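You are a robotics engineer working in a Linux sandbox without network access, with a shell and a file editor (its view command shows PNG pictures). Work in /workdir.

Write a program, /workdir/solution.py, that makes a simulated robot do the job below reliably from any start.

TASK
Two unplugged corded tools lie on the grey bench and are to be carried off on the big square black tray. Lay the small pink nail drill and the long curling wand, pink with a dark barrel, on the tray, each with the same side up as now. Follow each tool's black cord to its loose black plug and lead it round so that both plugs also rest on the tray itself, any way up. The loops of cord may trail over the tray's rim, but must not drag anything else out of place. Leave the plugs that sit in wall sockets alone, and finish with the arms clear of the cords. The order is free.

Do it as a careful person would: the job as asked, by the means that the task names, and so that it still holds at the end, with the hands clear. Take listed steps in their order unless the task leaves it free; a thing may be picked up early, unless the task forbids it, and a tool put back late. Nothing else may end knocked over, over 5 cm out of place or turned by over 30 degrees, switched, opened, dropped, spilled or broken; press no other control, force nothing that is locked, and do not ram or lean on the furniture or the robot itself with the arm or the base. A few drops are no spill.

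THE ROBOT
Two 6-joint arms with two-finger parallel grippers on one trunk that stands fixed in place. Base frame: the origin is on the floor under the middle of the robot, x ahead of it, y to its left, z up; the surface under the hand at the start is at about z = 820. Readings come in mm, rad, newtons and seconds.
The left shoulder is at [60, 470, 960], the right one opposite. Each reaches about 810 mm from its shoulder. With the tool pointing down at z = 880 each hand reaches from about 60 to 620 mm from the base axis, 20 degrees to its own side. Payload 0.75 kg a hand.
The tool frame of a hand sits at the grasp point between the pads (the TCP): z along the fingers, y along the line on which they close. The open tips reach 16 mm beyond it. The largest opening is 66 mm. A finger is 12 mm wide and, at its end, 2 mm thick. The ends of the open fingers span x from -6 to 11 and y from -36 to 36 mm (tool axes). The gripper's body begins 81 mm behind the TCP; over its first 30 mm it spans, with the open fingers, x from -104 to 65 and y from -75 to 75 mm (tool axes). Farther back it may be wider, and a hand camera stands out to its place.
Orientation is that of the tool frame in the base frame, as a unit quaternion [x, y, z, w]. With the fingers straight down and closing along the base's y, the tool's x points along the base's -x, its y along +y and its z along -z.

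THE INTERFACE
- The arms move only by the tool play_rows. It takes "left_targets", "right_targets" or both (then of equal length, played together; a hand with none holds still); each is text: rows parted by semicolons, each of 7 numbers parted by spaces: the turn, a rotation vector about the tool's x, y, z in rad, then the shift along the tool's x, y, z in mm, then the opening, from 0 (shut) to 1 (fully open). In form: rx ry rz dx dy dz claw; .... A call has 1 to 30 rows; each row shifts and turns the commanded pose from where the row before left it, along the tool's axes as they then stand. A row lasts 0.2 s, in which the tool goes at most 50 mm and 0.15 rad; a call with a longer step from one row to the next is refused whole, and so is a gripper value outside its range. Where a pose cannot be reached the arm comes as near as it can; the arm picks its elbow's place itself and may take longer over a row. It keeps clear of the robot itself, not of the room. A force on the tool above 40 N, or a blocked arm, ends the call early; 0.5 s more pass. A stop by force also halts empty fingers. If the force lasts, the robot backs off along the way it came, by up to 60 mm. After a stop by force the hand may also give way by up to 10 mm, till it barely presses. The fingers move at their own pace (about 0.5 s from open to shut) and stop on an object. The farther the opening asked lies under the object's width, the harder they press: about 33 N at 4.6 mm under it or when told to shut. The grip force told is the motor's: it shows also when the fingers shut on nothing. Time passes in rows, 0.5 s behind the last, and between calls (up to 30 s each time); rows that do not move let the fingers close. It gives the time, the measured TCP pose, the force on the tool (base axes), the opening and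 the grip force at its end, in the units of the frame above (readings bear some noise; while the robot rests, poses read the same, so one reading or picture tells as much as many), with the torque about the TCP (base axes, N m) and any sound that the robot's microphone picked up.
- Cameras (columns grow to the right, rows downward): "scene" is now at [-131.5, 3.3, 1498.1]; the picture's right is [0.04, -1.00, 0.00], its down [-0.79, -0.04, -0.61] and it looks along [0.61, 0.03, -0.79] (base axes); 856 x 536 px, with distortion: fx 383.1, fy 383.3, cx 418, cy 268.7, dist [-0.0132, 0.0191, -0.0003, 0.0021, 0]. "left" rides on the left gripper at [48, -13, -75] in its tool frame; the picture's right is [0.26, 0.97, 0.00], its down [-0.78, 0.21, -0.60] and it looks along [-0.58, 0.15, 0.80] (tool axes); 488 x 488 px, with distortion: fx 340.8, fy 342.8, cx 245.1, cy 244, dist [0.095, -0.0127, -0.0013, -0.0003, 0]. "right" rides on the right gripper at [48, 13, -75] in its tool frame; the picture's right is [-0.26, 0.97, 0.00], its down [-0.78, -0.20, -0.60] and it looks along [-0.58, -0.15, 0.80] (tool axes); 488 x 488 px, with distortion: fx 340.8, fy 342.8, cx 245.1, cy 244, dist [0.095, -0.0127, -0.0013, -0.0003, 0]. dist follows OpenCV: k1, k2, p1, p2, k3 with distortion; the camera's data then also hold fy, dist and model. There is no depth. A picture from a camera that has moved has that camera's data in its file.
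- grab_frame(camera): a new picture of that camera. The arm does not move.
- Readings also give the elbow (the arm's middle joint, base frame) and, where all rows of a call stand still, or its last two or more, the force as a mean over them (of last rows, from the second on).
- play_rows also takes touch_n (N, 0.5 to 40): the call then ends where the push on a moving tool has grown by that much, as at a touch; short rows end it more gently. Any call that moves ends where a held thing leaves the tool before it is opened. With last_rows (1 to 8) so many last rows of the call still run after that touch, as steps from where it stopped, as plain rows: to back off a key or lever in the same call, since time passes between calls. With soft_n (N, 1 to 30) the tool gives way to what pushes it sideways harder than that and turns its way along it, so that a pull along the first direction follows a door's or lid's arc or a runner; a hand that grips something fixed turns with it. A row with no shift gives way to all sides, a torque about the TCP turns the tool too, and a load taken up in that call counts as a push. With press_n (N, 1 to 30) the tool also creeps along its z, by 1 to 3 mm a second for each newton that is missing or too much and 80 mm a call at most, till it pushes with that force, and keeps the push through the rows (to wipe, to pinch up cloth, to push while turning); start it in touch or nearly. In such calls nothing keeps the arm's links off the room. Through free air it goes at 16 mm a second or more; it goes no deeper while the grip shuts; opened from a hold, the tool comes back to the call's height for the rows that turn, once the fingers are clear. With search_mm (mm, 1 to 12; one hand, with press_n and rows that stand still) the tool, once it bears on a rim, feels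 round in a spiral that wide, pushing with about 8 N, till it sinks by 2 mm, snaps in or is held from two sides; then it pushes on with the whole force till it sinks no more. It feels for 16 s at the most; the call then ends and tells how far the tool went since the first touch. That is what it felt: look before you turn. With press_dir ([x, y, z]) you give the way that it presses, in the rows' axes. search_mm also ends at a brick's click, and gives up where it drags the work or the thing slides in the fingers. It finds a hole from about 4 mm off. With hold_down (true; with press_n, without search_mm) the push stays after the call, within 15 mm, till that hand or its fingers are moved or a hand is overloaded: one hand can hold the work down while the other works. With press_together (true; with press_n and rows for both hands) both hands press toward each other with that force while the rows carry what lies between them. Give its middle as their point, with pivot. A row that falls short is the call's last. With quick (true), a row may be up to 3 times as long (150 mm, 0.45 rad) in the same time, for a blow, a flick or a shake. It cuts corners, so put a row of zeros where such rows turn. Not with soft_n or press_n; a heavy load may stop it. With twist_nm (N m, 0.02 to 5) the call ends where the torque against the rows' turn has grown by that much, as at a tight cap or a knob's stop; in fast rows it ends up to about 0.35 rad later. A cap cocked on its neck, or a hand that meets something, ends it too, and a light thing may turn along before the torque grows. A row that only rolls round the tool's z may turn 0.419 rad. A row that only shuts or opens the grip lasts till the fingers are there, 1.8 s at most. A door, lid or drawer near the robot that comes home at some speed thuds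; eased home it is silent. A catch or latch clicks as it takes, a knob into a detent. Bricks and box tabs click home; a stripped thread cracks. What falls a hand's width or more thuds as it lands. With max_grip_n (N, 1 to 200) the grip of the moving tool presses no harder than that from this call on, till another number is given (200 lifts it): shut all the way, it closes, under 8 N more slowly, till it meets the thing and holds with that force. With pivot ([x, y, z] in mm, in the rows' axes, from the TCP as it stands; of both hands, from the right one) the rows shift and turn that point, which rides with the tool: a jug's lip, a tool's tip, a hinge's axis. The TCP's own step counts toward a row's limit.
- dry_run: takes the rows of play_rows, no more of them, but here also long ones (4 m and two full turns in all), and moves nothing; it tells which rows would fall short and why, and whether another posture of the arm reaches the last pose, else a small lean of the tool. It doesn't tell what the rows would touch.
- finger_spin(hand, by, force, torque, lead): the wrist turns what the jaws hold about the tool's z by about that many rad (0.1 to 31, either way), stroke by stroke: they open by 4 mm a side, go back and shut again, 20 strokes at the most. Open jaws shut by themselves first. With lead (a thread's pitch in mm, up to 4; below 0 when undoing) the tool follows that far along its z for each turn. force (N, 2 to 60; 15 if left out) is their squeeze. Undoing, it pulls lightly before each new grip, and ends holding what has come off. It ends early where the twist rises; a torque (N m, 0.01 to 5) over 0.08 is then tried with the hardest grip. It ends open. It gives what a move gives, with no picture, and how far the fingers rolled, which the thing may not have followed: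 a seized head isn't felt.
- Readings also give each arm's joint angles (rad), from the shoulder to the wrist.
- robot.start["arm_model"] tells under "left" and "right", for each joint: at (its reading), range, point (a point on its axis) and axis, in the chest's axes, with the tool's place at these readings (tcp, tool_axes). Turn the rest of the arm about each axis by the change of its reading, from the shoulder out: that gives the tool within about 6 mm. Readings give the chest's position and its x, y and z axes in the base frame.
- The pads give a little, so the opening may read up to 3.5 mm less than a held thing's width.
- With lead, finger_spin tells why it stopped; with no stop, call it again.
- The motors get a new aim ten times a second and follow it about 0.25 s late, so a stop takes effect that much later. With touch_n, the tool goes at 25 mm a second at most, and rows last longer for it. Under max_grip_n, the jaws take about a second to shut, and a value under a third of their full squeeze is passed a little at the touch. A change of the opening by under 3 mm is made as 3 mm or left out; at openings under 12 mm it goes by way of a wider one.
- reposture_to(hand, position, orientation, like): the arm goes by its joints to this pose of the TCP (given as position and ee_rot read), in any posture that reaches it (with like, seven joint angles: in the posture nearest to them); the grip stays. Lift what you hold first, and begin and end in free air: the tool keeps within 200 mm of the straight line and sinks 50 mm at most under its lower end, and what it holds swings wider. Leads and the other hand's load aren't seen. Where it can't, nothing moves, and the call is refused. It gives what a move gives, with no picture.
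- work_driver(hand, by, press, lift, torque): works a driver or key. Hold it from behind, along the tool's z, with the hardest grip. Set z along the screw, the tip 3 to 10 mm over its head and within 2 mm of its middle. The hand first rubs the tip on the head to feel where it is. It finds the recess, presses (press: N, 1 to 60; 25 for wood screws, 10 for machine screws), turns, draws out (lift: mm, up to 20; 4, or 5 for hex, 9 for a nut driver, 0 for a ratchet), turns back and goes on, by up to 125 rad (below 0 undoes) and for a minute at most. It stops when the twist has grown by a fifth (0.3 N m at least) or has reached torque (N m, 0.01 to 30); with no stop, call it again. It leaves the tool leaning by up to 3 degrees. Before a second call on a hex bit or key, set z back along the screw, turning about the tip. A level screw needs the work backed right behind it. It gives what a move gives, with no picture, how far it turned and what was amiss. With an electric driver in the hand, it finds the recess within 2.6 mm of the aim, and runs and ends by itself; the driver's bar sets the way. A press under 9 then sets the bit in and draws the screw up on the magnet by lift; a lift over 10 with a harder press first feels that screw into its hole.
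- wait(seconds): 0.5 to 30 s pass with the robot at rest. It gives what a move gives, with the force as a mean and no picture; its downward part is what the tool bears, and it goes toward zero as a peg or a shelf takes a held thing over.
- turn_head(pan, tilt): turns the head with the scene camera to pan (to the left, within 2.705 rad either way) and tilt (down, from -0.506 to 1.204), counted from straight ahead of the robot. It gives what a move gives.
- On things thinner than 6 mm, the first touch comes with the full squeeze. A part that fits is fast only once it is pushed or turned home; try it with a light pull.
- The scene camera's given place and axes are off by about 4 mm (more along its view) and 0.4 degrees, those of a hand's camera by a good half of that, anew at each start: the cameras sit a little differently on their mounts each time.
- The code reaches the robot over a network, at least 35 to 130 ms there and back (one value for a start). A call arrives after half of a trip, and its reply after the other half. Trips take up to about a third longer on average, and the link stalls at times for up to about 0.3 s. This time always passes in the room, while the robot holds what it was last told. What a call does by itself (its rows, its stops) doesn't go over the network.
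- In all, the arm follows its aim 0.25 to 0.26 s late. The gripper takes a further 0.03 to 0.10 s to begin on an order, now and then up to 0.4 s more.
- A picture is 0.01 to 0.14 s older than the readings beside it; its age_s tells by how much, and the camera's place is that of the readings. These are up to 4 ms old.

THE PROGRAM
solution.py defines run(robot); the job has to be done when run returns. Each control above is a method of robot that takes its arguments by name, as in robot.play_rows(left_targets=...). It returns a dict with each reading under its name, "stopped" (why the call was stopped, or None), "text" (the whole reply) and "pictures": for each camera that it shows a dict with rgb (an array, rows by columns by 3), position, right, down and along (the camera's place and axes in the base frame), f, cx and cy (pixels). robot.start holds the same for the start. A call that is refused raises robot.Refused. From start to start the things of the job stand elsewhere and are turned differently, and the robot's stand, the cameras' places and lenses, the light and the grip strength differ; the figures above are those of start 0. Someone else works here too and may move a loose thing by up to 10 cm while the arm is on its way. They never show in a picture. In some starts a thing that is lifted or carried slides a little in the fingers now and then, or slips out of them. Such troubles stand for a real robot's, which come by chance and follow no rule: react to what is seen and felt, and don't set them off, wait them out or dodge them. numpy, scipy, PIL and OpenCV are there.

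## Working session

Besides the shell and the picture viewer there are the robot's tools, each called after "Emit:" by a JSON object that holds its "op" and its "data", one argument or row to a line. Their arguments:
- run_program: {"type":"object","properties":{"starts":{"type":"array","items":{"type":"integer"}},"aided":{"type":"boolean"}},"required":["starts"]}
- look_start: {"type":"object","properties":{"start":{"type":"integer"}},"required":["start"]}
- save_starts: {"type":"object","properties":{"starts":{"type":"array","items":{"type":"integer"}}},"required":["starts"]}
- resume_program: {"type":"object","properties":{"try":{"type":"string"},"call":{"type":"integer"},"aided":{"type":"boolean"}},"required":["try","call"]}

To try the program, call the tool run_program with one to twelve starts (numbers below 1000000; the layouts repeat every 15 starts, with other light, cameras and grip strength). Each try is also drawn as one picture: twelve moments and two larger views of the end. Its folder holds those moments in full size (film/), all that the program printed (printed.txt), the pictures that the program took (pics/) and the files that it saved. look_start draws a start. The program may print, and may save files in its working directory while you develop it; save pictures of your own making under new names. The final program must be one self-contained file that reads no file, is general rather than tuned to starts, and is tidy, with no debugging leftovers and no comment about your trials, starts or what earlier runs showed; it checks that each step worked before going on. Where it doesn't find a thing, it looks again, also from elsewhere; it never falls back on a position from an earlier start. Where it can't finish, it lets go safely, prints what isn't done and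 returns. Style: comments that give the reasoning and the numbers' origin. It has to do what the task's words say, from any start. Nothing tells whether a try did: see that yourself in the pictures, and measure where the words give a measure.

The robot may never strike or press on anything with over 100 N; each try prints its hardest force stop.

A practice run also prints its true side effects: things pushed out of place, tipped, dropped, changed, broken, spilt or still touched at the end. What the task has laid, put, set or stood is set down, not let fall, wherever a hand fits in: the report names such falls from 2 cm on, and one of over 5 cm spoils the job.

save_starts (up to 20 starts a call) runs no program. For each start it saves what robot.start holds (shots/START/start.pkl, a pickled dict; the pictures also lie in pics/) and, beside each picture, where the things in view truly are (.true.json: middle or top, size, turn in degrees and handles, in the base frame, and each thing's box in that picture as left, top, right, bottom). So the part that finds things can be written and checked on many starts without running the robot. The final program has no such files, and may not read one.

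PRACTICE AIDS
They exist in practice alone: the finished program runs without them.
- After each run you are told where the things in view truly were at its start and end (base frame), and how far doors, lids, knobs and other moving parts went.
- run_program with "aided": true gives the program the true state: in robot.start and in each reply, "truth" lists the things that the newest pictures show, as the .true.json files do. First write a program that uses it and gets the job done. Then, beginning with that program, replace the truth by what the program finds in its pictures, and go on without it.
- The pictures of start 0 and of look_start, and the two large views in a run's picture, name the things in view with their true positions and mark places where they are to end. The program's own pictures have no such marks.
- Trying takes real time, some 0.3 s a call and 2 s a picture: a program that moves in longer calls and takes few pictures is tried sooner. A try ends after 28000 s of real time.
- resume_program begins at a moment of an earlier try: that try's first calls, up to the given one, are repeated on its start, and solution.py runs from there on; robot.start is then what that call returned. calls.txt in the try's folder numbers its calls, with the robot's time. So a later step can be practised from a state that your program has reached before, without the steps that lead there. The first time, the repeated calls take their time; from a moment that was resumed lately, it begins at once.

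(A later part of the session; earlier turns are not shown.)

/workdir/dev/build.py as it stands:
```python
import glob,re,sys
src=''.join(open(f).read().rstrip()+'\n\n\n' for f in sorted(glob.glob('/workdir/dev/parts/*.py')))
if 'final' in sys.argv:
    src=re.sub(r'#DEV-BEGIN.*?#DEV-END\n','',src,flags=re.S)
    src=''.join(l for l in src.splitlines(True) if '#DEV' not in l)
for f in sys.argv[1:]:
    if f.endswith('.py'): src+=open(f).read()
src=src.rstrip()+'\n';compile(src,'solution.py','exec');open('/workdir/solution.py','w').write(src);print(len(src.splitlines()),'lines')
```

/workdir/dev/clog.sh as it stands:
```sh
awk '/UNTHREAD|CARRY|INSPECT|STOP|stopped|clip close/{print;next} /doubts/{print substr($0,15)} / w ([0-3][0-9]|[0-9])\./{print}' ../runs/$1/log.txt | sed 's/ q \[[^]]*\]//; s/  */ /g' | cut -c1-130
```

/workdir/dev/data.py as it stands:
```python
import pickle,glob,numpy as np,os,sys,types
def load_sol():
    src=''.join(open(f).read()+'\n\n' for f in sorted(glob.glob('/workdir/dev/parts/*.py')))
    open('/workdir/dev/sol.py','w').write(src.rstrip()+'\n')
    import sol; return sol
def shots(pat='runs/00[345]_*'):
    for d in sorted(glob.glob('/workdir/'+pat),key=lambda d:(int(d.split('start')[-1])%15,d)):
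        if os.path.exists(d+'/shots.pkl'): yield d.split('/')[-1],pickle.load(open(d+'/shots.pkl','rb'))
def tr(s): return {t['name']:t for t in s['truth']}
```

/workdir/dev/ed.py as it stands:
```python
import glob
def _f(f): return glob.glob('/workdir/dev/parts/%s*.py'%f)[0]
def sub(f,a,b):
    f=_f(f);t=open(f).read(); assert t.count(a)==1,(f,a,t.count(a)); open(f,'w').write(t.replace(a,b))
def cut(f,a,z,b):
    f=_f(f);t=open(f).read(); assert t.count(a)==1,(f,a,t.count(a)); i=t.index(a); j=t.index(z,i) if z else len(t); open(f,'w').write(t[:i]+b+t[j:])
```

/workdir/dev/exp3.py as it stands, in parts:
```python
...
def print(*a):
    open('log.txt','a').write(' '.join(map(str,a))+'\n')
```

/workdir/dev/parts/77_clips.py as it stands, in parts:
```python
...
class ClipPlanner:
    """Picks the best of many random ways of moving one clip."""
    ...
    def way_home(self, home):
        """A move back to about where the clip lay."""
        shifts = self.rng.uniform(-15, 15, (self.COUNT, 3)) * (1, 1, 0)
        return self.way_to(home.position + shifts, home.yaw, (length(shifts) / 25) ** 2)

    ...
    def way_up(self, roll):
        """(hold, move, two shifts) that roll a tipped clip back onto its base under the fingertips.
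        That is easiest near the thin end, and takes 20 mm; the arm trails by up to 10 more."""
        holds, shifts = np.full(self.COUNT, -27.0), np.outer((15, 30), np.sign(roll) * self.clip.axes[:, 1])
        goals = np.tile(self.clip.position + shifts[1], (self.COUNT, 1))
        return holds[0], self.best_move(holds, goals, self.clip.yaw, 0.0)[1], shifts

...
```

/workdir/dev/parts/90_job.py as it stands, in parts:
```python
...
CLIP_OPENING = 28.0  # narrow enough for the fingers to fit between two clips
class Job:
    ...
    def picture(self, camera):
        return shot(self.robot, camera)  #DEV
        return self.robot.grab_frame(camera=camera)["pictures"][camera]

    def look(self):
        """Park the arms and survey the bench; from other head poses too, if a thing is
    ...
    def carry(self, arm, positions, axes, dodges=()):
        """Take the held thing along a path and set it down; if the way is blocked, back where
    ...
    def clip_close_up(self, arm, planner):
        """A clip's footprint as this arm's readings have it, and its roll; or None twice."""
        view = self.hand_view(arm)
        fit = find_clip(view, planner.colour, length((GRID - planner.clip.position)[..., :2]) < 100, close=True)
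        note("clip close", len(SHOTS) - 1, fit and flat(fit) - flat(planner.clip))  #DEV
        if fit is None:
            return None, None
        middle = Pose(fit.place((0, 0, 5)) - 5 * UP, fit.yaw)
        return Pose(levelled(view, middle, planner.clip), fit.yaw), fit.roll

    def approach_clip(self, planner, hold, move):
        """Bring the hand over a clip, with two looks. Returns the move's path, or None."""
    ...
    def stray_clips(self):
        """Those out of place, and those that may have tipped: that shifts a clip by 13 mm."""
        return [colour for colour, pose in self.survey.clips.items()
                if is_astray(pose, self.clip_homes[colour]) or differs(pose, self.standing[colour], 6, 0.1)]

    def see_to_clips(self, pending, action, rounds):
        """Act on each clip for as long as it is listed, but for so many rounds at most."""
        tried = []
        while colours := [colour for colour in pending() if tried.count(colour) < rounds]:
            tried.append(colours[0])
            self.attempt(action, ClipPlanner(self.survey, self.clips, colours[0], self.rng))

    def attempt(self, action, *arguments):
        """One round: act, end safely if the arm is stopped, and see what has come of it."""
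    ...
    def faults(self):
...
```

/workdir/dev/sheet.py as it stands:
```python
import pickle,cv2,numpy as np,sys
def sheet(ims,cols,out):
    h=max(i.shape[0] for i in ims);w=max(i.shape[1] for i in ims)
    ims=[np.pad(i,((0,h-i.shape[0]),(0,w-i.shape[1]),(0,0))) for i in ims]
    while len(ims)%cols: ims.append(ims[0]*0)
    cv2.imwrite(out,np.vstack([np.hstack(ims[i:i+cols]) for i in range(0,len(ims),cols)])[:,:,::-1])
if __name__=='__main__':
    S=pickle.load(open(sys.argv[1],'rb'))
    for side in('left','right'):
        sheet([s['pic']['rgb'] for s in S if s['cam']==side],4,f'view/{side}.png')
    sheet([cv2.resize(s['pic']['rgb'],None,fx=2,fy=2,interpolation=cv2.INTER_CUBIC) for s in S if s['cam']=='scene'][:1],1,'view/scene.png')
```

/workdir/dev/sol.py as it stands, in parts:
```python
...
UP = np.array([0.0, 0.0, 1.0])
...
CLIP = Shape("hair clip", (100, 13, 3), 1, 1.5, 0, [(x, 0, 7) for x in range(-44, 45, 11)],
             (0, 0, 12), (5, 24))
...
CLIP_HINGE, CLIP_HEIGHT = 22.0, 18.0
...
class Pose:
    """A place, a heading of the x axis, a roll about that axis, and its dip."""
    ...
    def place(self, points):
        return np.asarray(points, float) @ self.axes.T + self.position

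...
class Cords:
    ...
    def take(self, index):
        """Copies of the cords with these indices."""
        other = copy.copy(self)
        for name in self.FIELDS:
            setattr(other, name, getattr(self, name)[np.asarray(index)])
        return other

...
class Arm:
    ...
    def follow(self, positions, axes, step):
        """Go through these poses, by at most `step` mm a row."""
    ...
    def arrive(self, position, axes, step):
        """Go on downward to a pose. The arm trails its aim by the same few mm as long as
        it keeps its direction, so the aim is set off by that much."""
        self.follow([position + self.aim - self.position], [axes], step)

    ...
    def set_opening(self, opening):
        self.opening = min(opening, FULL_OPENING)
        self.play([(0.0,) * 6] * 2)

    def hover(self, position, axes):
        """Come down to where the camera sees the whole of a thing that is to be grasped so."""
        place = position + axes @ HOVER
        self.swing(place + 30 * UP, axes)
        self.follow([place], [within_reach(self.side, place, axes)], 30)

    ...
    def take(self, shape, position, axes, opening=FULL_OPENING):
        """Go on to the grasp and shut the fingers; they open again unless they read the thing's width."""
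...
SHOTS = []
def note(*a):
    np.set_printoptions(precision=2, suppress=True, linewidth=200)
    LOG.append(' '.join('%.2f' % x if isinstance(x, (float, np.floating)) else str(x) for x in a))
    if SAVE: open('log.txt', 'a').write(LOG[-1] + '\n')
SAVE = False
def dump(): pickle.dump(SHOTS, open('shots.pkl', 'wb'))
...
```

Emit:
{"op": "run_program", "data": {
  "starts": [9,12],
  "aided": true
}}

```text
start 9: the program ran to its end; ended at 186 s after 104 calls; force stops 0; side effects: bench clip tipped; bench clip was pushed out of place; picture: runs/031_start9/film.png
truly, at the start (base frame, mm): nail drill middle [290.0, 179.0, 834.0], turned 150.0 degrees; serving tray middle [420.0, -50.0, 827.0], turned 0.0 degrees; curling wand middle [416.0, -298.0, 841.0], turned -103.0 degrees; curling wand plug middle [269.0, -442.0, 841.0], turned -141.0 degrees; nail drill plug middle [457.0, 213.0, 841.0], turned -146.0 degrees; nail drill switch middle [294.0, 178.0, 851.0], turned to -12.0 degrees (shut -12.0, open 12.0); nail drill bit middle [206.0, 228.0, 834.0], turned to 0.0 degrees (shut 0.0, open 360.0); nail drill cord middle [242.0, 217.0, 800.0]; curling wand switch middle [484.0, -314.0, 865.0], turned to -12.0 degrees (shut -12.0, open 12.0); colour mixer paddle middle [662.0, 105.0, 1083.0], turned to 0.0 degrees (shut 0.0, open 360.0); colour mixer switch middle [604.0, 43.0, 841.0], turned to -12.0 degrees (shut -12.0, open 12.0); curling wand cord middle [451.0, -465.0, 834.0]; colour scale tare button middle [504.0, -530.0, 839.0], slid to -0.0 (shut 0.0, open 2.0); sectioning clip lever middle [480.0, 445.0, 832.0], turned to -0.0 degrees (shut 0.0, open 30.0); colour scale middle [590.0, -475.0, 829.0], turned -90.0 degrees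; colour mixer middle [720.0, 105.0, 921.0], turned -90.0 degrees
truly, at the end (base frame, mm): nail drill middle [291.0, 179.0, 834.0], turned 150.0 degrees; serving tray middle [420.0, -50.0, 827.0], turned 0.0 degrees; curling wand middle [416.0, -298.0, 841.0], turned -103.0 degrees; curling wand plug middle [269.0, -442.0, 841.0], turned -141.0 degrees; nail drill plug middle [457.0, 213.0, 841.0], turned -146.0 degrees; curling wand cord middle [451.0, -465.0, 834.0]; sectioning clip middle [377.0, 568.0, 826.0], turned -103.0 degrees; sectioning clip lever middle [387.0, 566.0, 826.0], turned to -0.0 degrees (shut 0.0, open 30.0); sectioning clip lever middle [453.0, 440.0, 832.0], turned to -0.0 degrees (shut 0.0, open 30.0); sectioning clip middle [453.0, 440.0, 821.0], turned -91.0 degrees; colour scale tare button middle [504.0, -530.0, 839.0], slid to -0.0 (shut 0.0, open 2.0); curling wand switch middle [484.0, -314.0, 865.0], turned to -12.0 degrees (shut -12.0, open 12.0); sectioning clip lever middle [508.0, 445.0, 832.0], turned to -0.0 degrees (shut 0.0, open 30.0); sectioning clip middle [508.0, 445.0, 821.0], turned -90.0 degrees; sectioning clip lever middle [508.0, 555.0, 832.0], turned to -0.0 degrees (shut 0.0, open 30.0); sectioning clip middle [508.0, 555.0, 821.0], turned -85.0 degrees
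truly, parts that move: nail drill switch turns from -12 (shut) to 12 (open) degrees: -12 at the start, -12 to -12 on the way, -12 at the end; nail drill bit turns from 0 (shut) to 360 (open) degrees: 0 at the start, 0 to 0 on the way, 0 at the end; curling wand switch turns from -12 (shut) to 12 (open) degrees: -12 at the start, -12 to -12 on the way, -12 at the end; colour mixer paddle turns from 0 (shut) to 360 (open) degrees: 0 at the start, 0 to 0 on the way, 0 at the end; colour mixer switch turns from -12 (shut) to 12 (open) degrees: -12 at the start, -12 to -12 on the way, -12 at the end; colour scale tare button slides from 0 (shut) to 2 (open) mm: -0 at the start, -0 to -0 on the way, -0 at the end; sectioning clip lever turns from 0 (shut) to 30 (open) degrees: -0 at the start, -0 to -0 on the way, -0 at the end; sectioning clip lever turns from 0 (shut) to 30 (open) degrees: -0 at the start, -0 to -0 on the way, -0 at the end
['the teal hair clip is out of place or tipped', 'the curling wand is not lying on the tray']

start 12: the program ran to its end; ended at 219 s after 130 calls; force stops 0; side effects: bench clip tipped; bench clip was pushed out of place; picture: runs/031_start12/film.png
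truly, at the start (base frame, mm): nail drill middle [430.0, 249.0, 834.0], turned 4.0 degrees; serving tray middle [470.0, 50.0, 827.0], turned 0.0 degrees; curling wand middle [376.0, -188.0, 843.0], turned 85.0 degrees; curling wand plug middle [269.0, -314.0, 841.0], turned 101.0 degrees; nail drill plug middle [489.0, 471.0, 839.0], turned 17.0 degrees; nail drill switch middle [426.0, 248.0, 851.0], turned to -12.0 degrees (shut -12.0, open 12.0); nail drill bit middle [527.0, 256.0, 834.0], turned to 0.0 degrees (shut 0.0, open 360.0); curling wand switch middle [304.0, -181.0, 860.0], turned to -12.0 degrees (shut -12.0, open 12.0); nail drill cord middle [554.0, 385.0, 842.0]; colour mixer switch middle [654.0, 143.0, 841.0], turned to -12.0 degrees (shut -12.0, open 12.0); colour mixer paddle middle [712.0, 205.0, 1083.0], turned to 0.0 degrees (shut 0.0, open 360.0); curling wand cord middle [231.0, -298.0, 754.0]; sectioning clip lever middle [530.0, 545.0, 832.0], turned to -0.0 degrees (shut 0.0, open 30.0); sectioning clip middle [530.0, 545.0, 821.0], turned -93.0 degrees; sectioning clip lever middle [558.0, 545.0, 832.0], turned to -0.0 degrees (shut 0.0, open 30.0); sectioning clip middle [558.0, 545.0, 821.0], turned -91.0 degrees
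truly, at the end (base frame, mm): nail drill middle [430.0, 249.0, 834.0], turned 4.0 degrees; serving tray middle [470.0, 50.0, 827.0], turned 0.0 degrees; curling wand middle [376.0, -188.0, 843.0], turned 85.0 degrees; curling wand plug middle [269.0, -314.0, 841.0], turned 101.0 degrees; nail drill plug middle [493.0, 471.0, 839.0], turned 14.0 degrees; sectioning clip middle [418.0, 633.0, 826.0], turned -93.0 degrees; sectioning clip lever middle [428.0, 632.0, 826.0], turned to -0.0 degrees (shut 0.0, open 30.0); sectioning clip lever middle [518.0, 547.0, 832.0], turned to -0.0 degrees (shut 0.0, open 30.0); colour scale tare button middle [554.0, -430.0, 839.0], slid to -0.0 (shut 0.0, open 2.0); sectioning clip middle [518.0, 548.0, 821.0], turned -94.0 degrees; nail drill switch middle [426.0, 248.0, 851.0], turned to -12.0 degrees (shut -12.0, open 12.0); nail drill cord middle [556.0, 383.0, 842.0]; sectioning clip lever middle [559.0, 544.0, 832.0], turned to -0.0 degrees (shut 0.0, open 30.0); curling wand switch middle [304.0, -181.0, 860.0], turned to -12.0 degrees (shut -12.0, open 12.0); sectioning clip middle [559.0, 545.0, 821.0], turned -90.0 degrees; curling wand cord middle [231.0, -298.0, 754.0]
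truly, parts that move: nail drill switch turns from -12 (shut) to 12 (open) degrees: -12 at the start, -12 to -12 on the way, -12 at the end; nail drill bit turns from 0 (shut) to 360 (open) degrees: 0 at the start, 0 to 0 on the way, 0 at the end; curling wand switch turns from -12 (shut) to 12 (open) degrees: -12 at the start, -12 to -12 on the way, -12 at the end; colour mixer switch turns from -12 (shut) to 12 (open) degrees: -12 at the start, -12 to -12 on the way, -12 at the end; colour mixer paddle turns from 0 (shut) to 360 (open) degrees: 0 at the start, 0 to 0 on the way, 0 at the end; sectioning clip lever turns from 0 (shut) to 30 (open) degrees: -0 at the start, -0 to -0 on the way, -0 at the end; sectioning clip lever turns from 0 (shut) to 30 (open) degrees: -0 at the start, -0 to -0 on the way, -0 at the end; sectioning clip lever turns from 0 (shut) to 30 (open) degrees: -0 at the start, -0 to -0 on the way, -0 at the end
['the teal hair clip is out of place or tipped', 'the curling wand is not lying on the tray']
```

```bash
cd /workdir/dev && sh clog.sh 031_start9 | sed 's/(.pu.,[^)]*), //; s/, (.ye.[^)]*)//' | tail -n +22; echo; sh clog.sh 031_start12 | sed 's/(.pu.,[^)]*), //; s/, (.ye.[^)]*)//'| tail -n +22 | head -42
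```

```text
 left 46.40 [477. 533. 827.] [ 4.2 1.8 11.1] F [2.4, -0.6, 6.2] w 27.70 
 left 47.50 [477. 533. 827.] [ 4. 1.7 10.1] F [-1.4, -1.3, 6.1] w 11.80 
 left 50.90 [449. 535. 881.] [ 1.7 1.4 11.5] F [3.3, -1.7, 7.3] w 11.80 
 left 52.10 [449. 535. 851.] [2. 1.8 9.9] F [2.1, 0.2, 7.6] w 11.80 
 left 53.70 [449. 535. 851.] [2.1 2.6 9.8] F [-0.1, -0.2, 1.2] w 39.80 
 left 55.70 [379. 540. 950.] [0.5 0.4 0.9] F [11.5, 4.6, -1.4] w 39.80 
[('pi', 451, 439, -90), ('te', 483, 555, -102)]
clip close 9 [4.62 2.51 1.5 0.01 0. 0. ]
INSPECT pink 0.00
[('pi', 451, 440, -90), ('te', 483, 556, -102)]
clip close 11 [ 0.9 5.09 12. 0.01 -1.57 0. ]
INSPECT teal -1.57
UNTHREAD teal True -27.00 [[-15.0, 3.0, -0.0], [-29.0, 6.0, -0.0]]
clip close 12 [-3.61 2.64 6.2 0. -1.57 0. ]
clip close 13 [-5.38 -3.22 0.7 -0.01 -1.57 0. ]
 left 93.50 [495. 588. 871.] [1.9 2.5 8.6] F [3.1, 2.1, 6.3] w 6.20 
 left 95.20 [493. 583. 837.] [ 3.2 4.1 12. ] F [4.1, 1.9, 10.7] w 6.20 
 left 97.00 [463. 589. 837.] [ 8.3 -0.1 10.6] F [16.7, 3.5, 7.9] w 5.60 
 left 99.00 [472. 588. 972.] [ -2.3 0.6 -11.1] F [0.0, 1.0, -8.0] w 6.20 
[('pi', 451, 439, -91), ('te', 459, 560, -103)]
clip close 15 [ 0.69 5.11 8. 0.02 -1.57 0. ]
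INSPECT teal -1.57
UNTHREAD teal True -27.00 [[-15.0, 3.0, -0.0], [-29.0, 6.0, -0.0]]
clip close 16 [-4.45 3.91 7.8 -0. -1.57 0. ]
clip close 17 [-6.19 -0.26 4.8 -0. -1.57 0. ]
 left 118.50 [469. 589. 870.] [1.1 3.1 7.6] F [3.0, 1.9, 5.8] w 5.30 
 left 120.30 [468. 585. 838.] [ 2.4 4. 10.5] F [2.4, 0.7, 5.6] w 5.30 
 left 122.10 [438. 591. 838.] [8. 0.1 9.9] F [15.1, 1.6, 9.6] w 4.90 
 left 124.10 [446. 591. 973.] [ -2. -0.1 -10. ] F [1.1, 0.6, -8.5] w 5.30 
[('pi', 451, 439, -90), ('te', 434, 561, -102)]
clip close 19 [-1.42 3.53 15. 0.01 -1.57 0. ]
INSPECT teal -1.57
UNTHREAD teal True -27.00 [[-15.0, 3.0, -0.0], [-29.0, 6.0, -0.0]]
clip close 20 [-3.69 1.93 4. 0. -1.57 0. ]
clip close 21 [-4.9 -1.26 2. -0. -1.57 0. ]
 left 146.90 [444. 593. 871.] [0.6 3.8 9. ] F [-3.5, 0.5, 2.5] w 4.40 
 left 148.70 [443. 588. 838.] [2.7 3.7 9.9] F [2.0, 2.3, 5.9] w 4.40 
 left 150.40 [413. 594. 838.] [7. 0.8 9.3] F [14.6, 2.5, 7.5] w 3.80 
 left 152.40 [420. 595. 973.] [-2.4 0.3 -8.6] F [0.8, 0.1, -8.3] w 4.40 
[('pi', 451, 439, -90), ('te', 407, 565, -103)]
clip close 23 [-0.82 3.89 7. 0.01 -1.57 0. ]
INSPECT teal -1.57
UNTHREAD teal True -27.00 [[-15.0, 3.0, -0.0], [-29.0, 6.0, -0.0]]
clip close 24 [-6.25 0.84 11.2 0. -1.57 0. ]
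clip close 25 [-7.73 -0.73 5.7 0.01 -1.57 0. ]
 left 176.80 [417. 592. 874.] [0.1 0.7 6.4] F [-8.4, -3.6, 0.8] w 5.50 
 left 178.60 [413. 592. 839.] [2.9 1.3 9.3] F [2.7, 1.2, 7.4] w 5.50 
 left 180.40 [384. 598. 839.] [ 8.9 -0.2 8.4] F [14.5, 1.8, 9.2] w 5.40 
 left 182.40 [393. 598. 974.] [-2.7 0.1 -7.5] F [1.7, 0.5, -8.8] w 5.50 
[('pi', 451, 439, -89), ('te', 381, 569, -102)]

 left 46.60 [526. 635. 830.] [ 4. -4.6 8.7] F [4.5, 0.3, 4.8] w 27.80 
 left 47.80 [526. 635. 830.] [ 2.8 -4.7 7.1] F [-2.1, 0.4, 6.3] w 11.80 
 left 51.10 [498. 631. 881.] [ 3.2 -2.7 9.6] F [3.6, 0.4, 5.7] w 11.80 
 left 52.20 [498. 631. 851.] [ 4.1 -2.3 8.3] F [4.6, 0.7, 6.1] w 11.80 
 left 53.40 [498. 631. 851.] [ 4. -2.3 8.1] F [3.2, 0.7, 5.6] w 39.80 
 left 55.40 [429. 627. 950.] [ 2.5 -1.6 -3.5] F [11.5, 6.1, -3.8] w 39.80 
[('pi', 500, 543, -76), ('te', 530, 629, -98)]
clip close 9 [ 8.94 -3.22 5. 0.05 0. 0. ]
INSPECT pink 0.00
[('pi', 500, 544, -76), ('te', 530, 629, -98)]
clip close 11 [ 7.39 -2.86 10. 0.05 -1.57 0. ]
INSPECT teal -1.57
UNTHREAD teal True -27.00 [[-15.0, 1.0, -0.0], [-30.0, 3.0, -0.0]]
clip close 12 [-4.23 2.9 10.5 -0.01 -1.57 0. ]
clip close 13 [-7.7 5.66 7. 0. -1.57 0. ]
 left 88.60 [544. 656. 874.] [ 2.2 -2. 6.2] F [3.1, 1.8, 4.6] w 5.50 
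 left 90.40 [540. 658. 841.] [ 4.3 -4.1 7.2] F [4.4, 1.7, 5.0] w 5.50 
 left 92.20 [510. 661. 841.] [ 8.6 -4.7 5. ] F [18.9, 5.4, 8.7] w 5.20 
 left 94.20 [519. 656. 976.] [ -0.5 -2.3 -15.9] F [-1.8, 0.0, -7.5] w 5.50 
[('pi', 496, 542, -71), ('te', 505, 632, -96)]
clip close 15 [ 5.37 -3.9 9. 0.03 -1.57 0. ]
INSPECT teal -1.57
UNTHREAD teal True -27.00 [[-15.0, 1.0, -0.0], [-30.0, 2.0, -0.0]]
clip close 16 [-4.41 2.31 9.4 -0.01 -1.57 0. ]
clip close 17 [-7.92 5.74 7.9 0.01 -1.57 0. ]
 left 113.50 [517. 656. 873.] [ 2.2 -1.9 6.3] F [3.9, 1.8, 5.3] w 4.00 
 left 115.20 [513. 660. 841.] [ 4.4 -4. 7.2] F [0.8, 0.2, 4.1] w 4.00 
 left 117.00 [483. 662. 841.] [ 7.4 -4.9 5.4] F [17.5, 6.4, 6.8] w 3.80 
 left 119.00 [490. 657. 976.] [ -1.2 -3.3 -15.3] F [-1.7, 0.4, -8.2] w 4.00 
[('pi', 483, 537, -56), ('te', 477, 635, -98)]
clip close 19 [ 3.19 -6.5 -3. 0.03 0. 0. ]
INSPECT pink 0.00
CARRY CLIP pink [ 0. 1. 1. 0. 0. 0. 0. 0. 512.36 524.19 -1.6 62. 62. 62. 0. 0. 0. ]
clip close 20 [ 1.63 -7.2 -6. 0.03 0. 0. ]
clip close 21 [ 1.08 -1.64 0. 0.04 0. 0. ]
 left 138.10 [499. 512. 866.] [ 1.6 -3.8 6.2] F [2.4, -0.2, 4.7] w 28.10 
 left 139.20 [496. 521. 827.] [ 4.1 -3.9 9.2] F [2.8, -1.4, 8.3] w 28.10 
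 left 140.40 [496. 521. 827.] [ 3.3 -4.6 8.9] F [-4.1, -1.2, 8.0] w 11.80 
 left 143.00 [513. 523. 878.] [ 1.2 -3.1 7.9] F [1.2, -0.6, 4.5] w 11.80 
 left 144.10 [513. 523. 859.] [ 2.1 -3.3 8.2] F [3.3, -0.1, 5.2] w 11.80 
 left 145.50 [511. 526. 826.] [ 3.7 -4.6 10.5] F [4.7, -0.4, 9.7] w 11.80 
 left 146.70 [511. 526. 826.] [ 2.3 -4. 10.2] F [2.1, -0.1, 14.9] w 26.60 
```

```bash
cd /workdir/dev && grep -n turn_head ../runs/031_start9/calls.txt | head -4; grep -n turn_head ../runs/031_start12/calls.txt | head -4; cat > e1.py <<'E'
from ed import *
sub('77','np.full(self.COUNT, -27.0), np.outer((15, 30)','np.full(self.COUNT, 44.0), np.outer((12, 24)')
sub('90','''        middle = Pose(fit.place((0, 0, 5)) - 5 * UP, fit.yaw)
''','''        middle = Pose(fit.position - 5 * UP * bool(fit.roll), fit.yaw)
''')
E
python e1.py; cat > x_up.py <<'E'
def run(robot):
    global SAVE; SAVE = True
    job = Job(robot)
    job.look()
    job.standing['teal'] = Pose((0, 0, 0), 0)
    job.see_to_clips(lambda: ['teal'] * ('teal' in job.stray_clips()), job.put_back, 3)
    print(job.faults()[:1])
E
python build.py x_up.py
```

```text
3:3 5.8 s turn_head
22:22 32.5 s turn_head
37:37 60.9 s turn_head
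43:43 74.8 s turn_head
3:3 6.0 s turn_head
22:22 32.7 s turn_head
37:37 60.8 s turn_head
43:43 73.4 s turn_head
2324 lines
```

Emit:
{"op": "resume_program", "data": {
  "try": "031_start9",
  "call": 37
}}

```text
start 9: the program ran to its end; ended at 148 s after 49 calls; force stops 0; side effects: bench clip tipped; bench clip was pushed out of place; picture: runs/032_start9/film.png
truly, at the start (base frame, mm): nail drill middle [290.0, 179.0, 834.0], turned 150.0 degrees; serving tray middle [420.0, -50.0, 827.0], turned 0.0 degrees; curling wand middle [416.0, -298.0, 841.0], turned -103.0 degrees; curling wand plug middle [269.0, -442.0, 841.0], turned -141.0 degrees; nail drill plug middle [457.0, 213.0, 841.0], turned -146.0 degrees; nail drill switch middle [294.0, 178.0, 851.0], turned to -12.0 degrees (shut -12.0, open 12.0); nail drill bit middle [206.0, 228.0, 834.0], turned to 0.0 degrees (shut 0.0, open 360.0); nail drill cord middle [242.0, 217.0, 800.0]; curling wand switch middle [484.0, -314.0, 865.0], turned to -12.0 degrees (shut -12.0, open 12.0); colour mixer paddle middle [662.0, 105.0, 1083.0], turned to 0.0 degrees (shut 0.0, open 360.0); colour mixer switch middle [604.0, 43.0, 841.0], turned to -12.0 degrees (shut -12.0, open 12.0); curling wand cord middle [451.0, -465.0, 834.0]; colour scale tare button middle [504.0, -530.0, 839.0], slid to -0.0 (shut 0.0, open 2.0); sectioning clip lever middle [480.0, 445.0, 832.0], turned to -0.0 degrees (shut 0.0, open 30.0); colour scale middle [590.0, -475.0, 829.0], turned -90.0 degrees; colour mixer middle [720.0, 105.0, 921.0], turned -90.0 degrees
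truly, at the end (base frame, mm): nail drill middle [290.0, 179.0, 834.0], turned 150.0 degrees; serving tray middle [420.0, -50.0, 827.0], turned 0.0 degrees; curling wand middle [416.0, -298.0, 841.0], turned -103.0 degrees; curling wand plug middle [269.0, -442.0, 841.0], turned -141.0 degrees; nail drill plug middle [457.0, 213.0, 841.0], turned -146.0 degrees; curling wand cord middle [451.0, -465.0, 834.0]; sectioning clip lever middle [453.0, 440.0, 832.0], turned to -0.0 degrees (shut 0.0, open 30.0); sectioning clip middle [413.0, 577.0, 826.0], turned -114.0 degrees; sectioning clip middle [453.0, 440.0, 821.0], turned -91.0 degrees; sectioning clip lever middle [422.0, 572.0, 826.0], turned to -0.0 degrees (shut 0.0, open 30.0); sectioning clip lever middle [508.0, 445.0, 832.0], turned to -0.0 degrees (shut 0.0, open 30.0); colour scale tare button middle [504.0, -530.0, 839.0], slid to -0.0 (shut 0.0, open 2.0); curling wand switch middle [484.0, -314.0, 865.0], turned to -12.0 degrees (shut -12.0, open 12.0); sectioning clip middle [508.0, 445.0, 821.0], turned -90.0 degrees; sectioning clip lever middle [508.0, 555.0, 832.0], turned to -0.0 degrees (shut 0.0, open 30.0); sectioning clip middle [508.0, 555.0, 821.0], turned -85.0 degrees
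truly, parts that move: nail drill switch turns from -12 (shut) to 12 (open) degrees: -12 at the start, -12 to -12 on the way, -12 at the end; nail drill bit turns from 0 (shut) to 360 (open) degrees: 0 at the start, 0 to 0 on the way, 0 at the end; curling wand switch turns from -12 (shut) to 12 (open) degrees: -12 at the start, -12 to -12 on the way, -12 at the end; colour mixer paddle turns from 0 (shut) to 360 (open) degrees: 0 at the start, 0 to 0 on the way, 0 at the end; colour mixer switch turns from -12 (shut) to 12 (open) degrees: -12 at the start, -12 to -12 on the way, -12 at the end; colour scale tare button slides from 0 (shut) to 2 (open) mm: -0 at the start, -0 to -0 on the way, -0 at the end; sectioning clip lever turns from 0 (shut) to 30 (open) degrees: -0 at the start, -0 to -0 on the way, -0 at the end; sectioning clip lever turns from 0 (shut) to 30 (open) degrees: -0 at the start, -0 to -0 on the way, -0 at the end
['the teal hair clip is out of place or tipped']
```

```bash
cd /workdir/dev && cat > x_up.py <<'E'
def run(robot):
    global SAVE; SAVE = True
    job = Job(robot); arm = job.arms[1]
    job.look()
    def snap(): job.picture('left'); SHOTS[-1]['tag'] = 'snap'; dump()
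    def inspect(planner):
        move = planner.way_home(planner.clip)
        arm.hover(*[poses[0] for poses in planner.path(planner.clip, 0.0, move)])
        pose, roll = job.clip_close_up(arm, planner); note('INSPECT', roll); print(roll)
        planner.clip = pose
        return roll
    def press(planner):
        roll = inspect(planner)
        if not roll: return
        hold, move, shifts = planner.way_up(roll)
        path = job.approach_clip(planner, hold, move); position, axes = path[0][0], path[1][0]
        arm.set_opening(5.0); arm.arrive(position + 11 * UP, axes, 6); snap()
        a = arm.aim
        for s in shifts: arm.follow([a + s], [axes], 4); snap()
    def lean(planner, first, second):
        roll = inspect(planner)
        if not roll: return
        move = planner.way_home(planner.clip)
        move[ROLL], move[GOAL_ROLL] = np.sign(roll) * first, -np.sign(roll) * second
        path = job.approach_clip(planner, CLIP_HINGE, move)
        off = -np.sign(roll) * planner.clip.axes[:, 1]
        P = path[0].copy(); P[0] += 5 * off - 12 * UP + 5 * UP - 8 * path[1][0][:, 2]
        if arm.take(CLIP, P[0], path[1][0], CLIP_OPENING):
            snap(); job.carry(arm, P, path[1]); snap()
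    for f, a in ((press, ()), (lean, (0.5, 0.6)), (lean, (0.75, 0.5))):
        job.attempt(f, ClipPlanner(job.survey, job.clips, 'teal', job.rng), *a)
E
python build.py x_up.py; cat > snaps.py <<'E'
from data import *
from sheet import sheet
import cv2
sheet([s['pic']['rgb'][60:330,90:400] for d,S in shots('runs/'+sys.argv[1]) for s in S if s['tag']=='snap'],4,'../view/a.png')
E
```

```text
2348 lines
```

Emit:
{"op": "resume_program", "data": {
  "try": "031_start9",
  "call": 37
}}

```text
start 9: the program ran to its end; ended at 137 s after 51 calls; force stops 0; side effects: none; picture: runs/033_start9/film.png
truly, at the start (base frame, mm): nail drill middle [290.0, 179.0, 834.0], turned 150.0 degrees; serving tray middle [420.0, -50.0, 827.0], turned 0.0 degrees; curling wand middle [416.0, -298.0, 841.0], turned -103.0 degrees; curling wand plug middle [269.0, -442.0, 841.0], turned -141.0 degrees; nail drill plug middle [457.0, 213.0, 841.0], turned -146.0 degrees; nail drill switch middle [294.0, 178.0, 851.0], turned to -12.0 degrees (shut -12.0, open 12.0); nail drill bit middle [206.0, 228.0, 834.0], turned to 0.0 degrees (shut 0.0, open 360.0); nail drill cord middle [242.0, 217.0, 800.0]; curling wand switch middle [484.0, -314.0, 865.0], turned to -12.0 degrees (shut -12.0, open 12.0); colour mixer paddle middle [662.0, 105.0, 1083.0], turned to 0.0 degrees (shut 0.0, open 360.0); colour mixer switch middle [604.0, 43.0, 841.0], turned to -12.0 degrees (shut -12.0, open 12.0); curling wand cord middle [451.0, -465.0, 834.0]; colour scale tare button middle [504.0, -530.0, 839.0], slid to -0.0 (shut 0.0, open 2.0); sectioning clip lever middle [480.0, 445.0, 832.0], turned to -0.0 degrees (shut 0.0, open 30.0); colour scale middle [590.0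, -475.0, 829.0], turned -90.0 degrees; colour mixer middle [720.0, 105.0, 921.0], turned -90.0 degrees
truly, at the end (base frame, mm): nail drill middle [290.0, 179.0, 834.0], turned 150.0 degrees; serving tray middle [420.0, -50.0, 827.0], turned 0.0 degrees; curling wand middle [416.0, -298.0, 841.0], turned -103.0 degrees; curling wand plug middle [269.0, -442.0, 841.0], turned -141.0 degrees; nail drill plug middle [457.0, 213.0, 841.0], turned -146.0 degrees; curling wand cord middle [451.0, -465.0, 834.0]; sectioning clip lever middle [453.0, 440.0, 832.0], turned to -0.0 degrees (shut 0.0, open 30.0); sectioning clip middle [453.0, 440.0, 821.0], turned -91.0 degrees; colour scale tare button middle [504.0, -530.0, 839.0], slid to -0.0 (shut 0.0, open 2.0); curling wand switch middle [484.0, -314.0, 865.0], turned to -12.0 degrees (shut -12.0, open 12.0); sectioning clip lever middle [475.0, 557.0, 832.0], turned to -0.0 degrees (shut 0.0, open 30.0); sectioning clip lever middle [508.0, 445.0, 832.0], turned to -0.0 degrees (shut 0.0, open 30.0); sectioning clip middle [475.0, 557.0, 821.0], turned -104.0 degrees; sectioning clip middle [508.0, 445.0, 821.0], turned -90.0 degrees; sectioning clip lever middle [511.0, 554.0, 832.0], turned to -0.0 degrees (shut 0.0, open 30.0); sectioning clip middle [511.0, 554.0, 821.0], turned -84.0 degrees
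truly, parts that move: nail drill switch turns from -12 (shut) to 12 (open) degrees: -12 at the start, -12 to -12 on the way, -12 at the end; nail drill bit turns from 0 (shut) to 360 (open) degrees: 0 at the start, 0 to 0 on the way, 0 at the end; curling wand switch turns from -12 (shut) to 12 (open) degrees: -12 at the start, -12 to -12 on the way, -12 at the end; colour mixer paddle turns from 0 (shut) to 360 (open) degrees: 0 at the start, 0 to 0 on the way, 0 at the end; colour mixer switch turns from -12 (shut) to 12 (open) degrees: -12 at the start, -12 to -12 on the way, -12 at the end; colour scale tare button slides from 0 (shut) to 2 (open) mm: -0 at the start, -0 to -0 on the way, -0 at the end; sectioning clip lever turns from 0 (shut) to 30 (open) degrees: -0 at the start, -0 to -0 on the way, -0 at the end; sectioning clip lever turns from 0 (shut) to 30 (open) degrees: -0 at the start, -0 to -0 on the way, -0 at the end
-1.5707963267948966
-1.5707963267948966
0.0
```

```bash
cd /workdir/dev && python snaps.py '033*'; sh clog.sh 033_start9 | grep -v '^\[' | head -40
```

```text
clip close 3 [ 0.37 4.75 13.5 0.01 -1.57 0. ]
INSPECT -1.57
clip close 4 [ 1.39 0.86 9.6 -0.01 -1.57 0. ]
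clip close 5 [-0.29 -1.46 11.1 -0.01 -1.57 0. ]
 left 81.60 [472. 520. 875.] [4.2 0.8 6. ] F [2.1, 0.8, 5.8] w 6.20 
 left 83.30 [471. 516. 844.] [5.2 0.7 6.7] F [2.7, 0.7, 5.9] w 6.20 
 left 84.60 [459. 518. 844.] [ 2.6 -2. -6.2] F [13.7, 0.6, -2.6] w 6.20 
 left 85.90 [447. 521. 844.] [ 2.9 -2.2 -7.8] F [16.3, 1.0, 0.2] w 6.20 
 left 88.00 [450. 518. 979.] [ 0.9 0.1 -14. ] F [1.3, 1.1, -8.2] w 4.40 
clip close 10 [ 0.04 3.38 6.5 0.02 -1.57 0. ]
INSPECT -1.57
clip close 11 [-1.01 0.08 0.4 0.02 -1.57 0. ]
clip close 12 [-6.99 -6.41 -5.1 0.01 -1.57 0. ]
 left 107.70 [473. 542. 865.] [ 1.4 0.1 -3.8] F [10.4, 2.1, 1.6] w 28.30 
 left 108.90 [460. 540. 834.] [6.5 1.3 5.9] F [19.0, 2.5, 11.1] w 27.60 
 left 110.10 [460. 540. 834.] [5.5 1. 5.4] F [19.1, 2.4, 12.5] w 16.90 
 left 113.60 [452. 543. 874.] [ 4.3 -1.9 8.1] F [1.4, 0.9, 7.1] w 14.90 
 left 114.70 [452. 543. 859.] [ 4.4 -1.5 8.1] F [1.0, 2.2, 5.1] w 14.80 
 left 115.90 [447. 544. 826.] [ 8.1 -2.5 25.9] F [-0.1, 1.5, 5.5] w 14.80 
 left 117.30 [447. 544. 826.] [ 8.4 -2.7 25.7] F [1.8, 2.1, 1.9] w 32.80 
 left 119.40 [406. 552. 945.] [ 6.3 -3.2 8.7] F [2.3, -2.0, -10.0] w 32.80 
clip close 17 [ 3.98 5.85 -0.5 -0.01 0. 0. ]
INSPECT 0.00
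```

View /workdir/view/a.png

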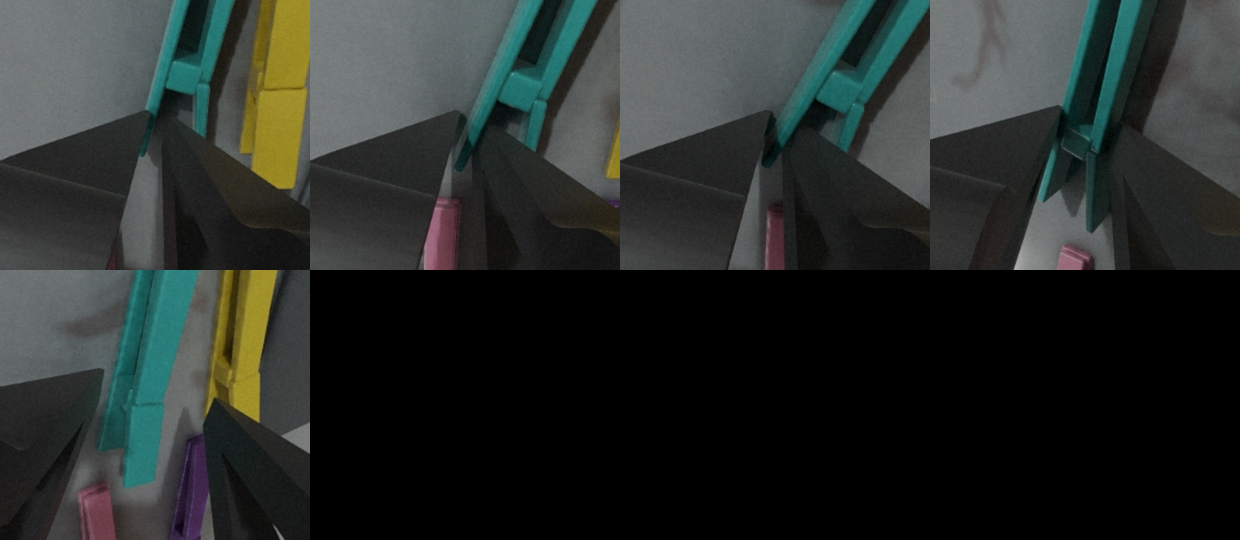

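```bash
cd /workdir/dev && cat > x_up.py <<'E'
def run(robot):
    global SAVE; SAVE = True
    job = Job(robot); arm = job.arms[1]
    job.look()
    def snap(): job.picture('left'); SHOTS[-1]['tag'] = 'snap'; dump()
    def inspect(planner):
        move = planner.way_home(planner.clip)
        arm.hover(*[poses[0] for poses in planner.path(planner.clip, 0.0, move)])
        pose, roll = job.clip_close_up(arm, planner); note('INSPECT', roll); print('tipped' if roll else roll, end=' ')
        planner.clip = pose
        return roll
    def press(planner, roll):
        hold, move, shifts = planner.way_up(roll)
        path = job.approach_clip(planner, hold, move); position, axes = path[0][0], path[1][0]
        arm.set_opening(0.01); arm.arrive(position + 11 * UP, axes, 6)
        a = arm.aim
        arm.follow([a + shifts[0]], [axes], 4); snap(); arm.follow([a + shifts[1]], [axes], 4)
    def lean(planner, roll, first=0.55, second=0.7):
        move = planner.way_home(HOME)
        move[ROLL], move[GOAL_ROLL] = np.sign(roll) * first, -np.sign(roll) * second
        path = job.approach_clip(planner, CLIP_HINGE, move)
        off = -np.sign(roll) * planner.clip.axes[:, 1]
        P = path[0].copy(); P[0] += 5 * off - 7 * UP - 8 * path[1][0][:, 2]
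        if arm.take(CLIP, P[0], path[1][0], CLIP_OPENING):
            snap(); job.carry(arm, P, path[1])
    def tip(planner, sign):
        move = planner.way_home(HOME)
        move[GOAL_ROLL] = sign * 1.05
        path = job.approach_clip(planner, CLIP_HINGE, move)
        if path and arm.take(CLIP, path[0][0] + 5 * UP, path[1][0], CLIP_OPENING):
            way = path[0][:, 2] > path[0][-1, 2] + 30
            arm.follow(path[0][way], path[1][way], 25)
            arm.follow([path[0][-1] + 20 * UP], [path[1][-1]], 15)
            arm.set_opening(40.)
    n = [0]
    def step(planner):
        roll = inspect(planner)
        if roll is None: return
        if roll:
            f = (press, lean)[n[0] % 2]; n[0] += 1; print(f.__name__, end=' -> '); note('UNTHREAD', f.__name__); f(planner, roll)
        else: print('\ntip', end=' -> '); tip(planner, 1)
    home = job.clips['teal']; HOME = Pose(home.position + (-100, 0, 0), home.yaw)
    for _ in range(14):
        try: job.attempt(step, ClipPlanner(job.survey, job.clips, 'teal', job.rng))
        except TypeError: print('none'); job.look()
E
python build.py x_up.py
```

```text
2362 lines
```

Emit:
{"op": "run_program", "data": {
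  "starts": [9,12],
  "aided": true
}}

```text
start 9: the program ran to its end; ended at 449 s after 246 calls; force stops 1, the hardest at 47 N; side effects: none; picture: runs/034_start9/film.png
truly, at the start (base frame, mm): nail drill middle [290.0, 179.0, 834.0], turned 150.0 degrees; serving tray middle [420.0, -50.0, 827.0], turned 0.0 degrees; curling wand middle [416.0, -298.0, 841.0], turned -103.0 degrees; curling wand plug middle [269.0, -442.0, 841.0], turned -141.0 degrees; nail drill plug middle [457.0, 213.0, 841.0], turned -146.0 degrees; nail drill switch middle [294.0, 178.0, 851.0], turned to -12.0 degrees (shut -12.0, open 12.0); nail drill bit middle [206.0, 228.0, 834.0], turned to 0.0 degrees (shut 0.0, open 360.0); nail drill cord middle [242.0, 217.0, 800.0]; curling wand switch middle [484.0, -314.0, 865.0], turned to -12.0 degrees (shut -12.0, open 12.0); colour mixer paddle middle [662.0, 105.0, 1083.0], turned to 0.0 degrees (shut 0.0, open 360.0); colour mixer switch middle [604.0, 43.0, 841.0], turned to -12.0 degrees (shut -12.0, open 12.0); curling wand cord middle [451.0, -465.0, 834.0]; colour scale tare button middle [504.0, -530.0, 839.0], slid to -0.0 (shut 0.0, open 2.0); sectioning clip lever middle [480.0, 445.0, 832.0], turned to -0.0 degrees (shut 0.0, open 30.0); colour scale middle [590.0, -475.0, 829.0], turned -90.0 degrees; colour mixer middle [720.0, 105.0, 921.0], turned -90.0 degrees
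truly, at the end (base frame, mm): nail drill middle [291.0, 179.0, 834.0], turned 150.0 degrees; serving tray middle [420.0, -50.0, 827.0], turned 0.0 degrees; curling wand middle [416.0, -298.0, 841.0], turned -103.0 degrees; curling wand plug middle [269.0, -442.0, 841.0], turned -141.0 degrees; nail drill plug middle [457.0, 213.0, 841.0], turned -145.0 degrees; curling wand cord middle [451.0, -465.0, 834.0]; sectioning clip lever middle [449.0, 540.0, 832.0], turned to -0.0 degrees (shut 0.0, open 30.0); sectioning clip middle [449.0, 541.0, 821.0], turned -68.0 degrees; colour scale tare button middle [504.0, -530.0, 839.0], slid to -0.0 (shut 0.0, open 2.0); curling wand switch middle [484.0, -314.0, 865.0], turned to -12.0 degrees (shut -12.0, open 12.0); sectioning clip lever middle [491.0, 448.0, 832.0], turned to -0.0 degrees (shut 0.0, open 30.0); sectioning clip middle [491.0, 449.0, 821.0], turned -93.0 degrees; sectioning clip lever middle [508.0, 445.0, 832.0], turned to -0.0 degrees (shut 0.0, open 30.0); sectioning clip middle [508.0, 445.0, 821.0], turned -91.0 degrees; sectioning clip lever middle [512.0, 554.0, 832.0], turned to -0.0 degrees (shut 0.0, open 30.0); sectioning clip middle [512.0, 555.0, 821.0], turned -87.0 degrees
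truly, parts that move: nail drill switch turns from -12 (shut) to 12 (open) degrees: -12 at the start, -12 to -12 on the way, -12 at the end; nail drill bit turns from 0 (shut) to 360 (open) degrees: 0 at the start, 0 to 0 on the way, 0 at the end; curling wand switch turns from -12 (shut) to 12 (open) degrees: -12 at the start, -12 to -12 on the way, -12 at the end; colour mixer paddle turns from 0 (shut) to 360 (open) degrees: 0 at the start, 0 to 0 on the way, 0 at the end; colour mixer switch turns from -12 (shut) to 12 (open) degrees: -12 at the start, -12 to -12 on the way, -12 at the end; colour scale tare button slides from 0 (shut) to 2 (open) mm: -0 at the start, -0 to -0 on the way, -0 at the end; sectioning clip lever turns from 0 (shut) to 30 (open) degrees: -0 at the start, -0 to -0 on the way, -0 at the end; sectioning clip lever turns from 0 (shut) to 30 (open) degrees: -0 at the start, -0 to -0 on the way, -0 at the end
0.0 
tip -> 0.0 
tip -> tipped press -> none
tipped lean -> tipped press -> 0.0 
tip -> 0.0 
tip -> 0.0 
tip -> tipped lean -> tipped press -> 0.0 
tip -> 0.0 
tip -> 0.0 
tip -> 0.0 
tip ->

start 12: the program ran to its end; ended at 379 s after 222 calls; force stops 0; side effects: bench clip tipped; bench clip was pushed out of place; picture: runs/034_start12/film.png
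truly, at the start (base frame, mm): nail drill middle [430.0, 249.0, 834.0], turned 4.0 degrees; serving tray middle [470.0, 50.0, 827.0], turned 0.0 degrees; curling wand middle [376.0, -188.0, 843.0], turned 85.0 degrees; curling wand plug middle [269.0, -314.0, 841.0], turned 101.0 degrees; nail drill plug middle [489.0, 471.0, 839.0], turned 17.0 degrees; nail drill switch middle [426.0, 248.0, 851.0], turned to -12.0 degrees (shut -12.0, open 12.0); nail drill bit middle [527.0, 256.0, 834.0], turned to 0.0 degrees (shut 0.0, open 360.0); curling wand switch middle [304.0, -181.0, 860.0], turned to -12.0 degrees (shut -12.0, open 12.0); nail drill cord middle [554.0, 385.0, 842.0]; colour mixer switch middle [654.0, 143.0, 841.0], turned to -12.0 degrees (shut -12.0, open 12.0); colour mixer paddle middle [712.0, 205.0, 1083.0], turned to 0.0 degrees (shut 0.0, open 360.0); curling wand cord middle [231.0, -298.0, 754.0]; sectioning clip lever middle [530.0, 545.0, 832.0], turned to -0.0 degrees (shut 0.0, open 30.0); sectioning clip middle [530.0, 545.0, 821.0], turned -93.0 degrees; sectioning clip lever middle [558.0, 545.0, 832.0], turned to -0.0 degrees (shut 0.0, open 30.0); sectioning clip middle [558.0, 545.0, 821.0], turned -91.0 degrees
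truly, at the end (base frame, mm): nail drill middle [430.0, 249.0, 834.0], turned 4.0 degrees; serving tray middle [470.0, 50.0, 827.0], turned 0.0 degrees; curling wand middle [376.0, -188.0, 843.0], turned 85.0 degrees; curling wand plug middle [269.0, -314.0, 841.0], turned 101.0 degrees; nail drill plug middle [489.0, 471.0, 839.0], turned 17.0 degrees; sectioning clip lever middle [530.0, 545.0, 832.0], turned to -0.0 degrees (shut 0.0, open 30.0); colour scale tare button middle [554.0, -430.0, 839.0], slid to -0.0 (shut 0.0, open 2.0); nail drill switch middle [426.0, 248.0, 851.0], turned to -12.0 degrees (shut -12.0, open 12.0); sectioning clip middle [477.0, 630.0, 826.0], turned -101.0 degrees; sectioning clip lever middle [487.0, 628.0, 826.0], turned to -0.0 degrees (shut 0.0, open 30.0); sectioning clip middle [530.0, 545.0, 821.0], turned -93.0 degrees; nail drill cord middle [554.0, 385.0, 842.0]; sectioning clip lever middle [558.0, 545.0, 832.0], turned to -0.0 degrees (shut 0.0, open 30.0); sectioning clip middle [558.0, 545.0, 821.0], turned -91.0 degrees; curling wand switch middle [304.0, -181.0, 860.0], turned to -12.0 degrees (shut -12.0, open 12.0); curling wand cord middle [231.0, -298.0, 754.0]
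truly, parts that move: nail drill switch turns from -12 (shut) to 12 (open) degrees: -12 at the start, -12 to -12 on the way, -12 at the end; nail drill bit turns from 0 (shut) to 360 (open) degrees: 0 at the start, 0 to 0 on the way, 0 at the end; curling wand switch turns from -12 (shut) to 12 (open) degrees: -12 at the start, -12 to -12 on the way, -12 at the end; colour mixer switch turns from -12 (shut) to 12 (open) degrees: -12 at the start, -12 to -12 on the way, -12 at the end; colour mixer paddle turns from 0 (shut) to 360 (open) degrees: 0 at the start, 0 to 0 on the way, 0 at the end; sectioning clip lever turns from 0 (shut) to 30 (open) degrees: -0 at the start, -0 to -0 on the way, -0 at the end; sectioning clip lever turns from 0 (shut) to 30 (open) degrees: -0 at the start, -0 to -0 on the way, -0 at the end; sectioning clip lever turns from 0 (shut) to 30 (open) degrees: -0 at the start, -0 to -0 on the way, -0 at the end
0.0 
tip -> tipped press -> 0.0 
tip -> tipped lean -> tipped press -> none
tipped lean -> tipped press -> none
tipped lean -> tipped press -> none
tipped lean -> tipped press -> 0.0 
tip -> tipped lean -> tipped press -> none
```

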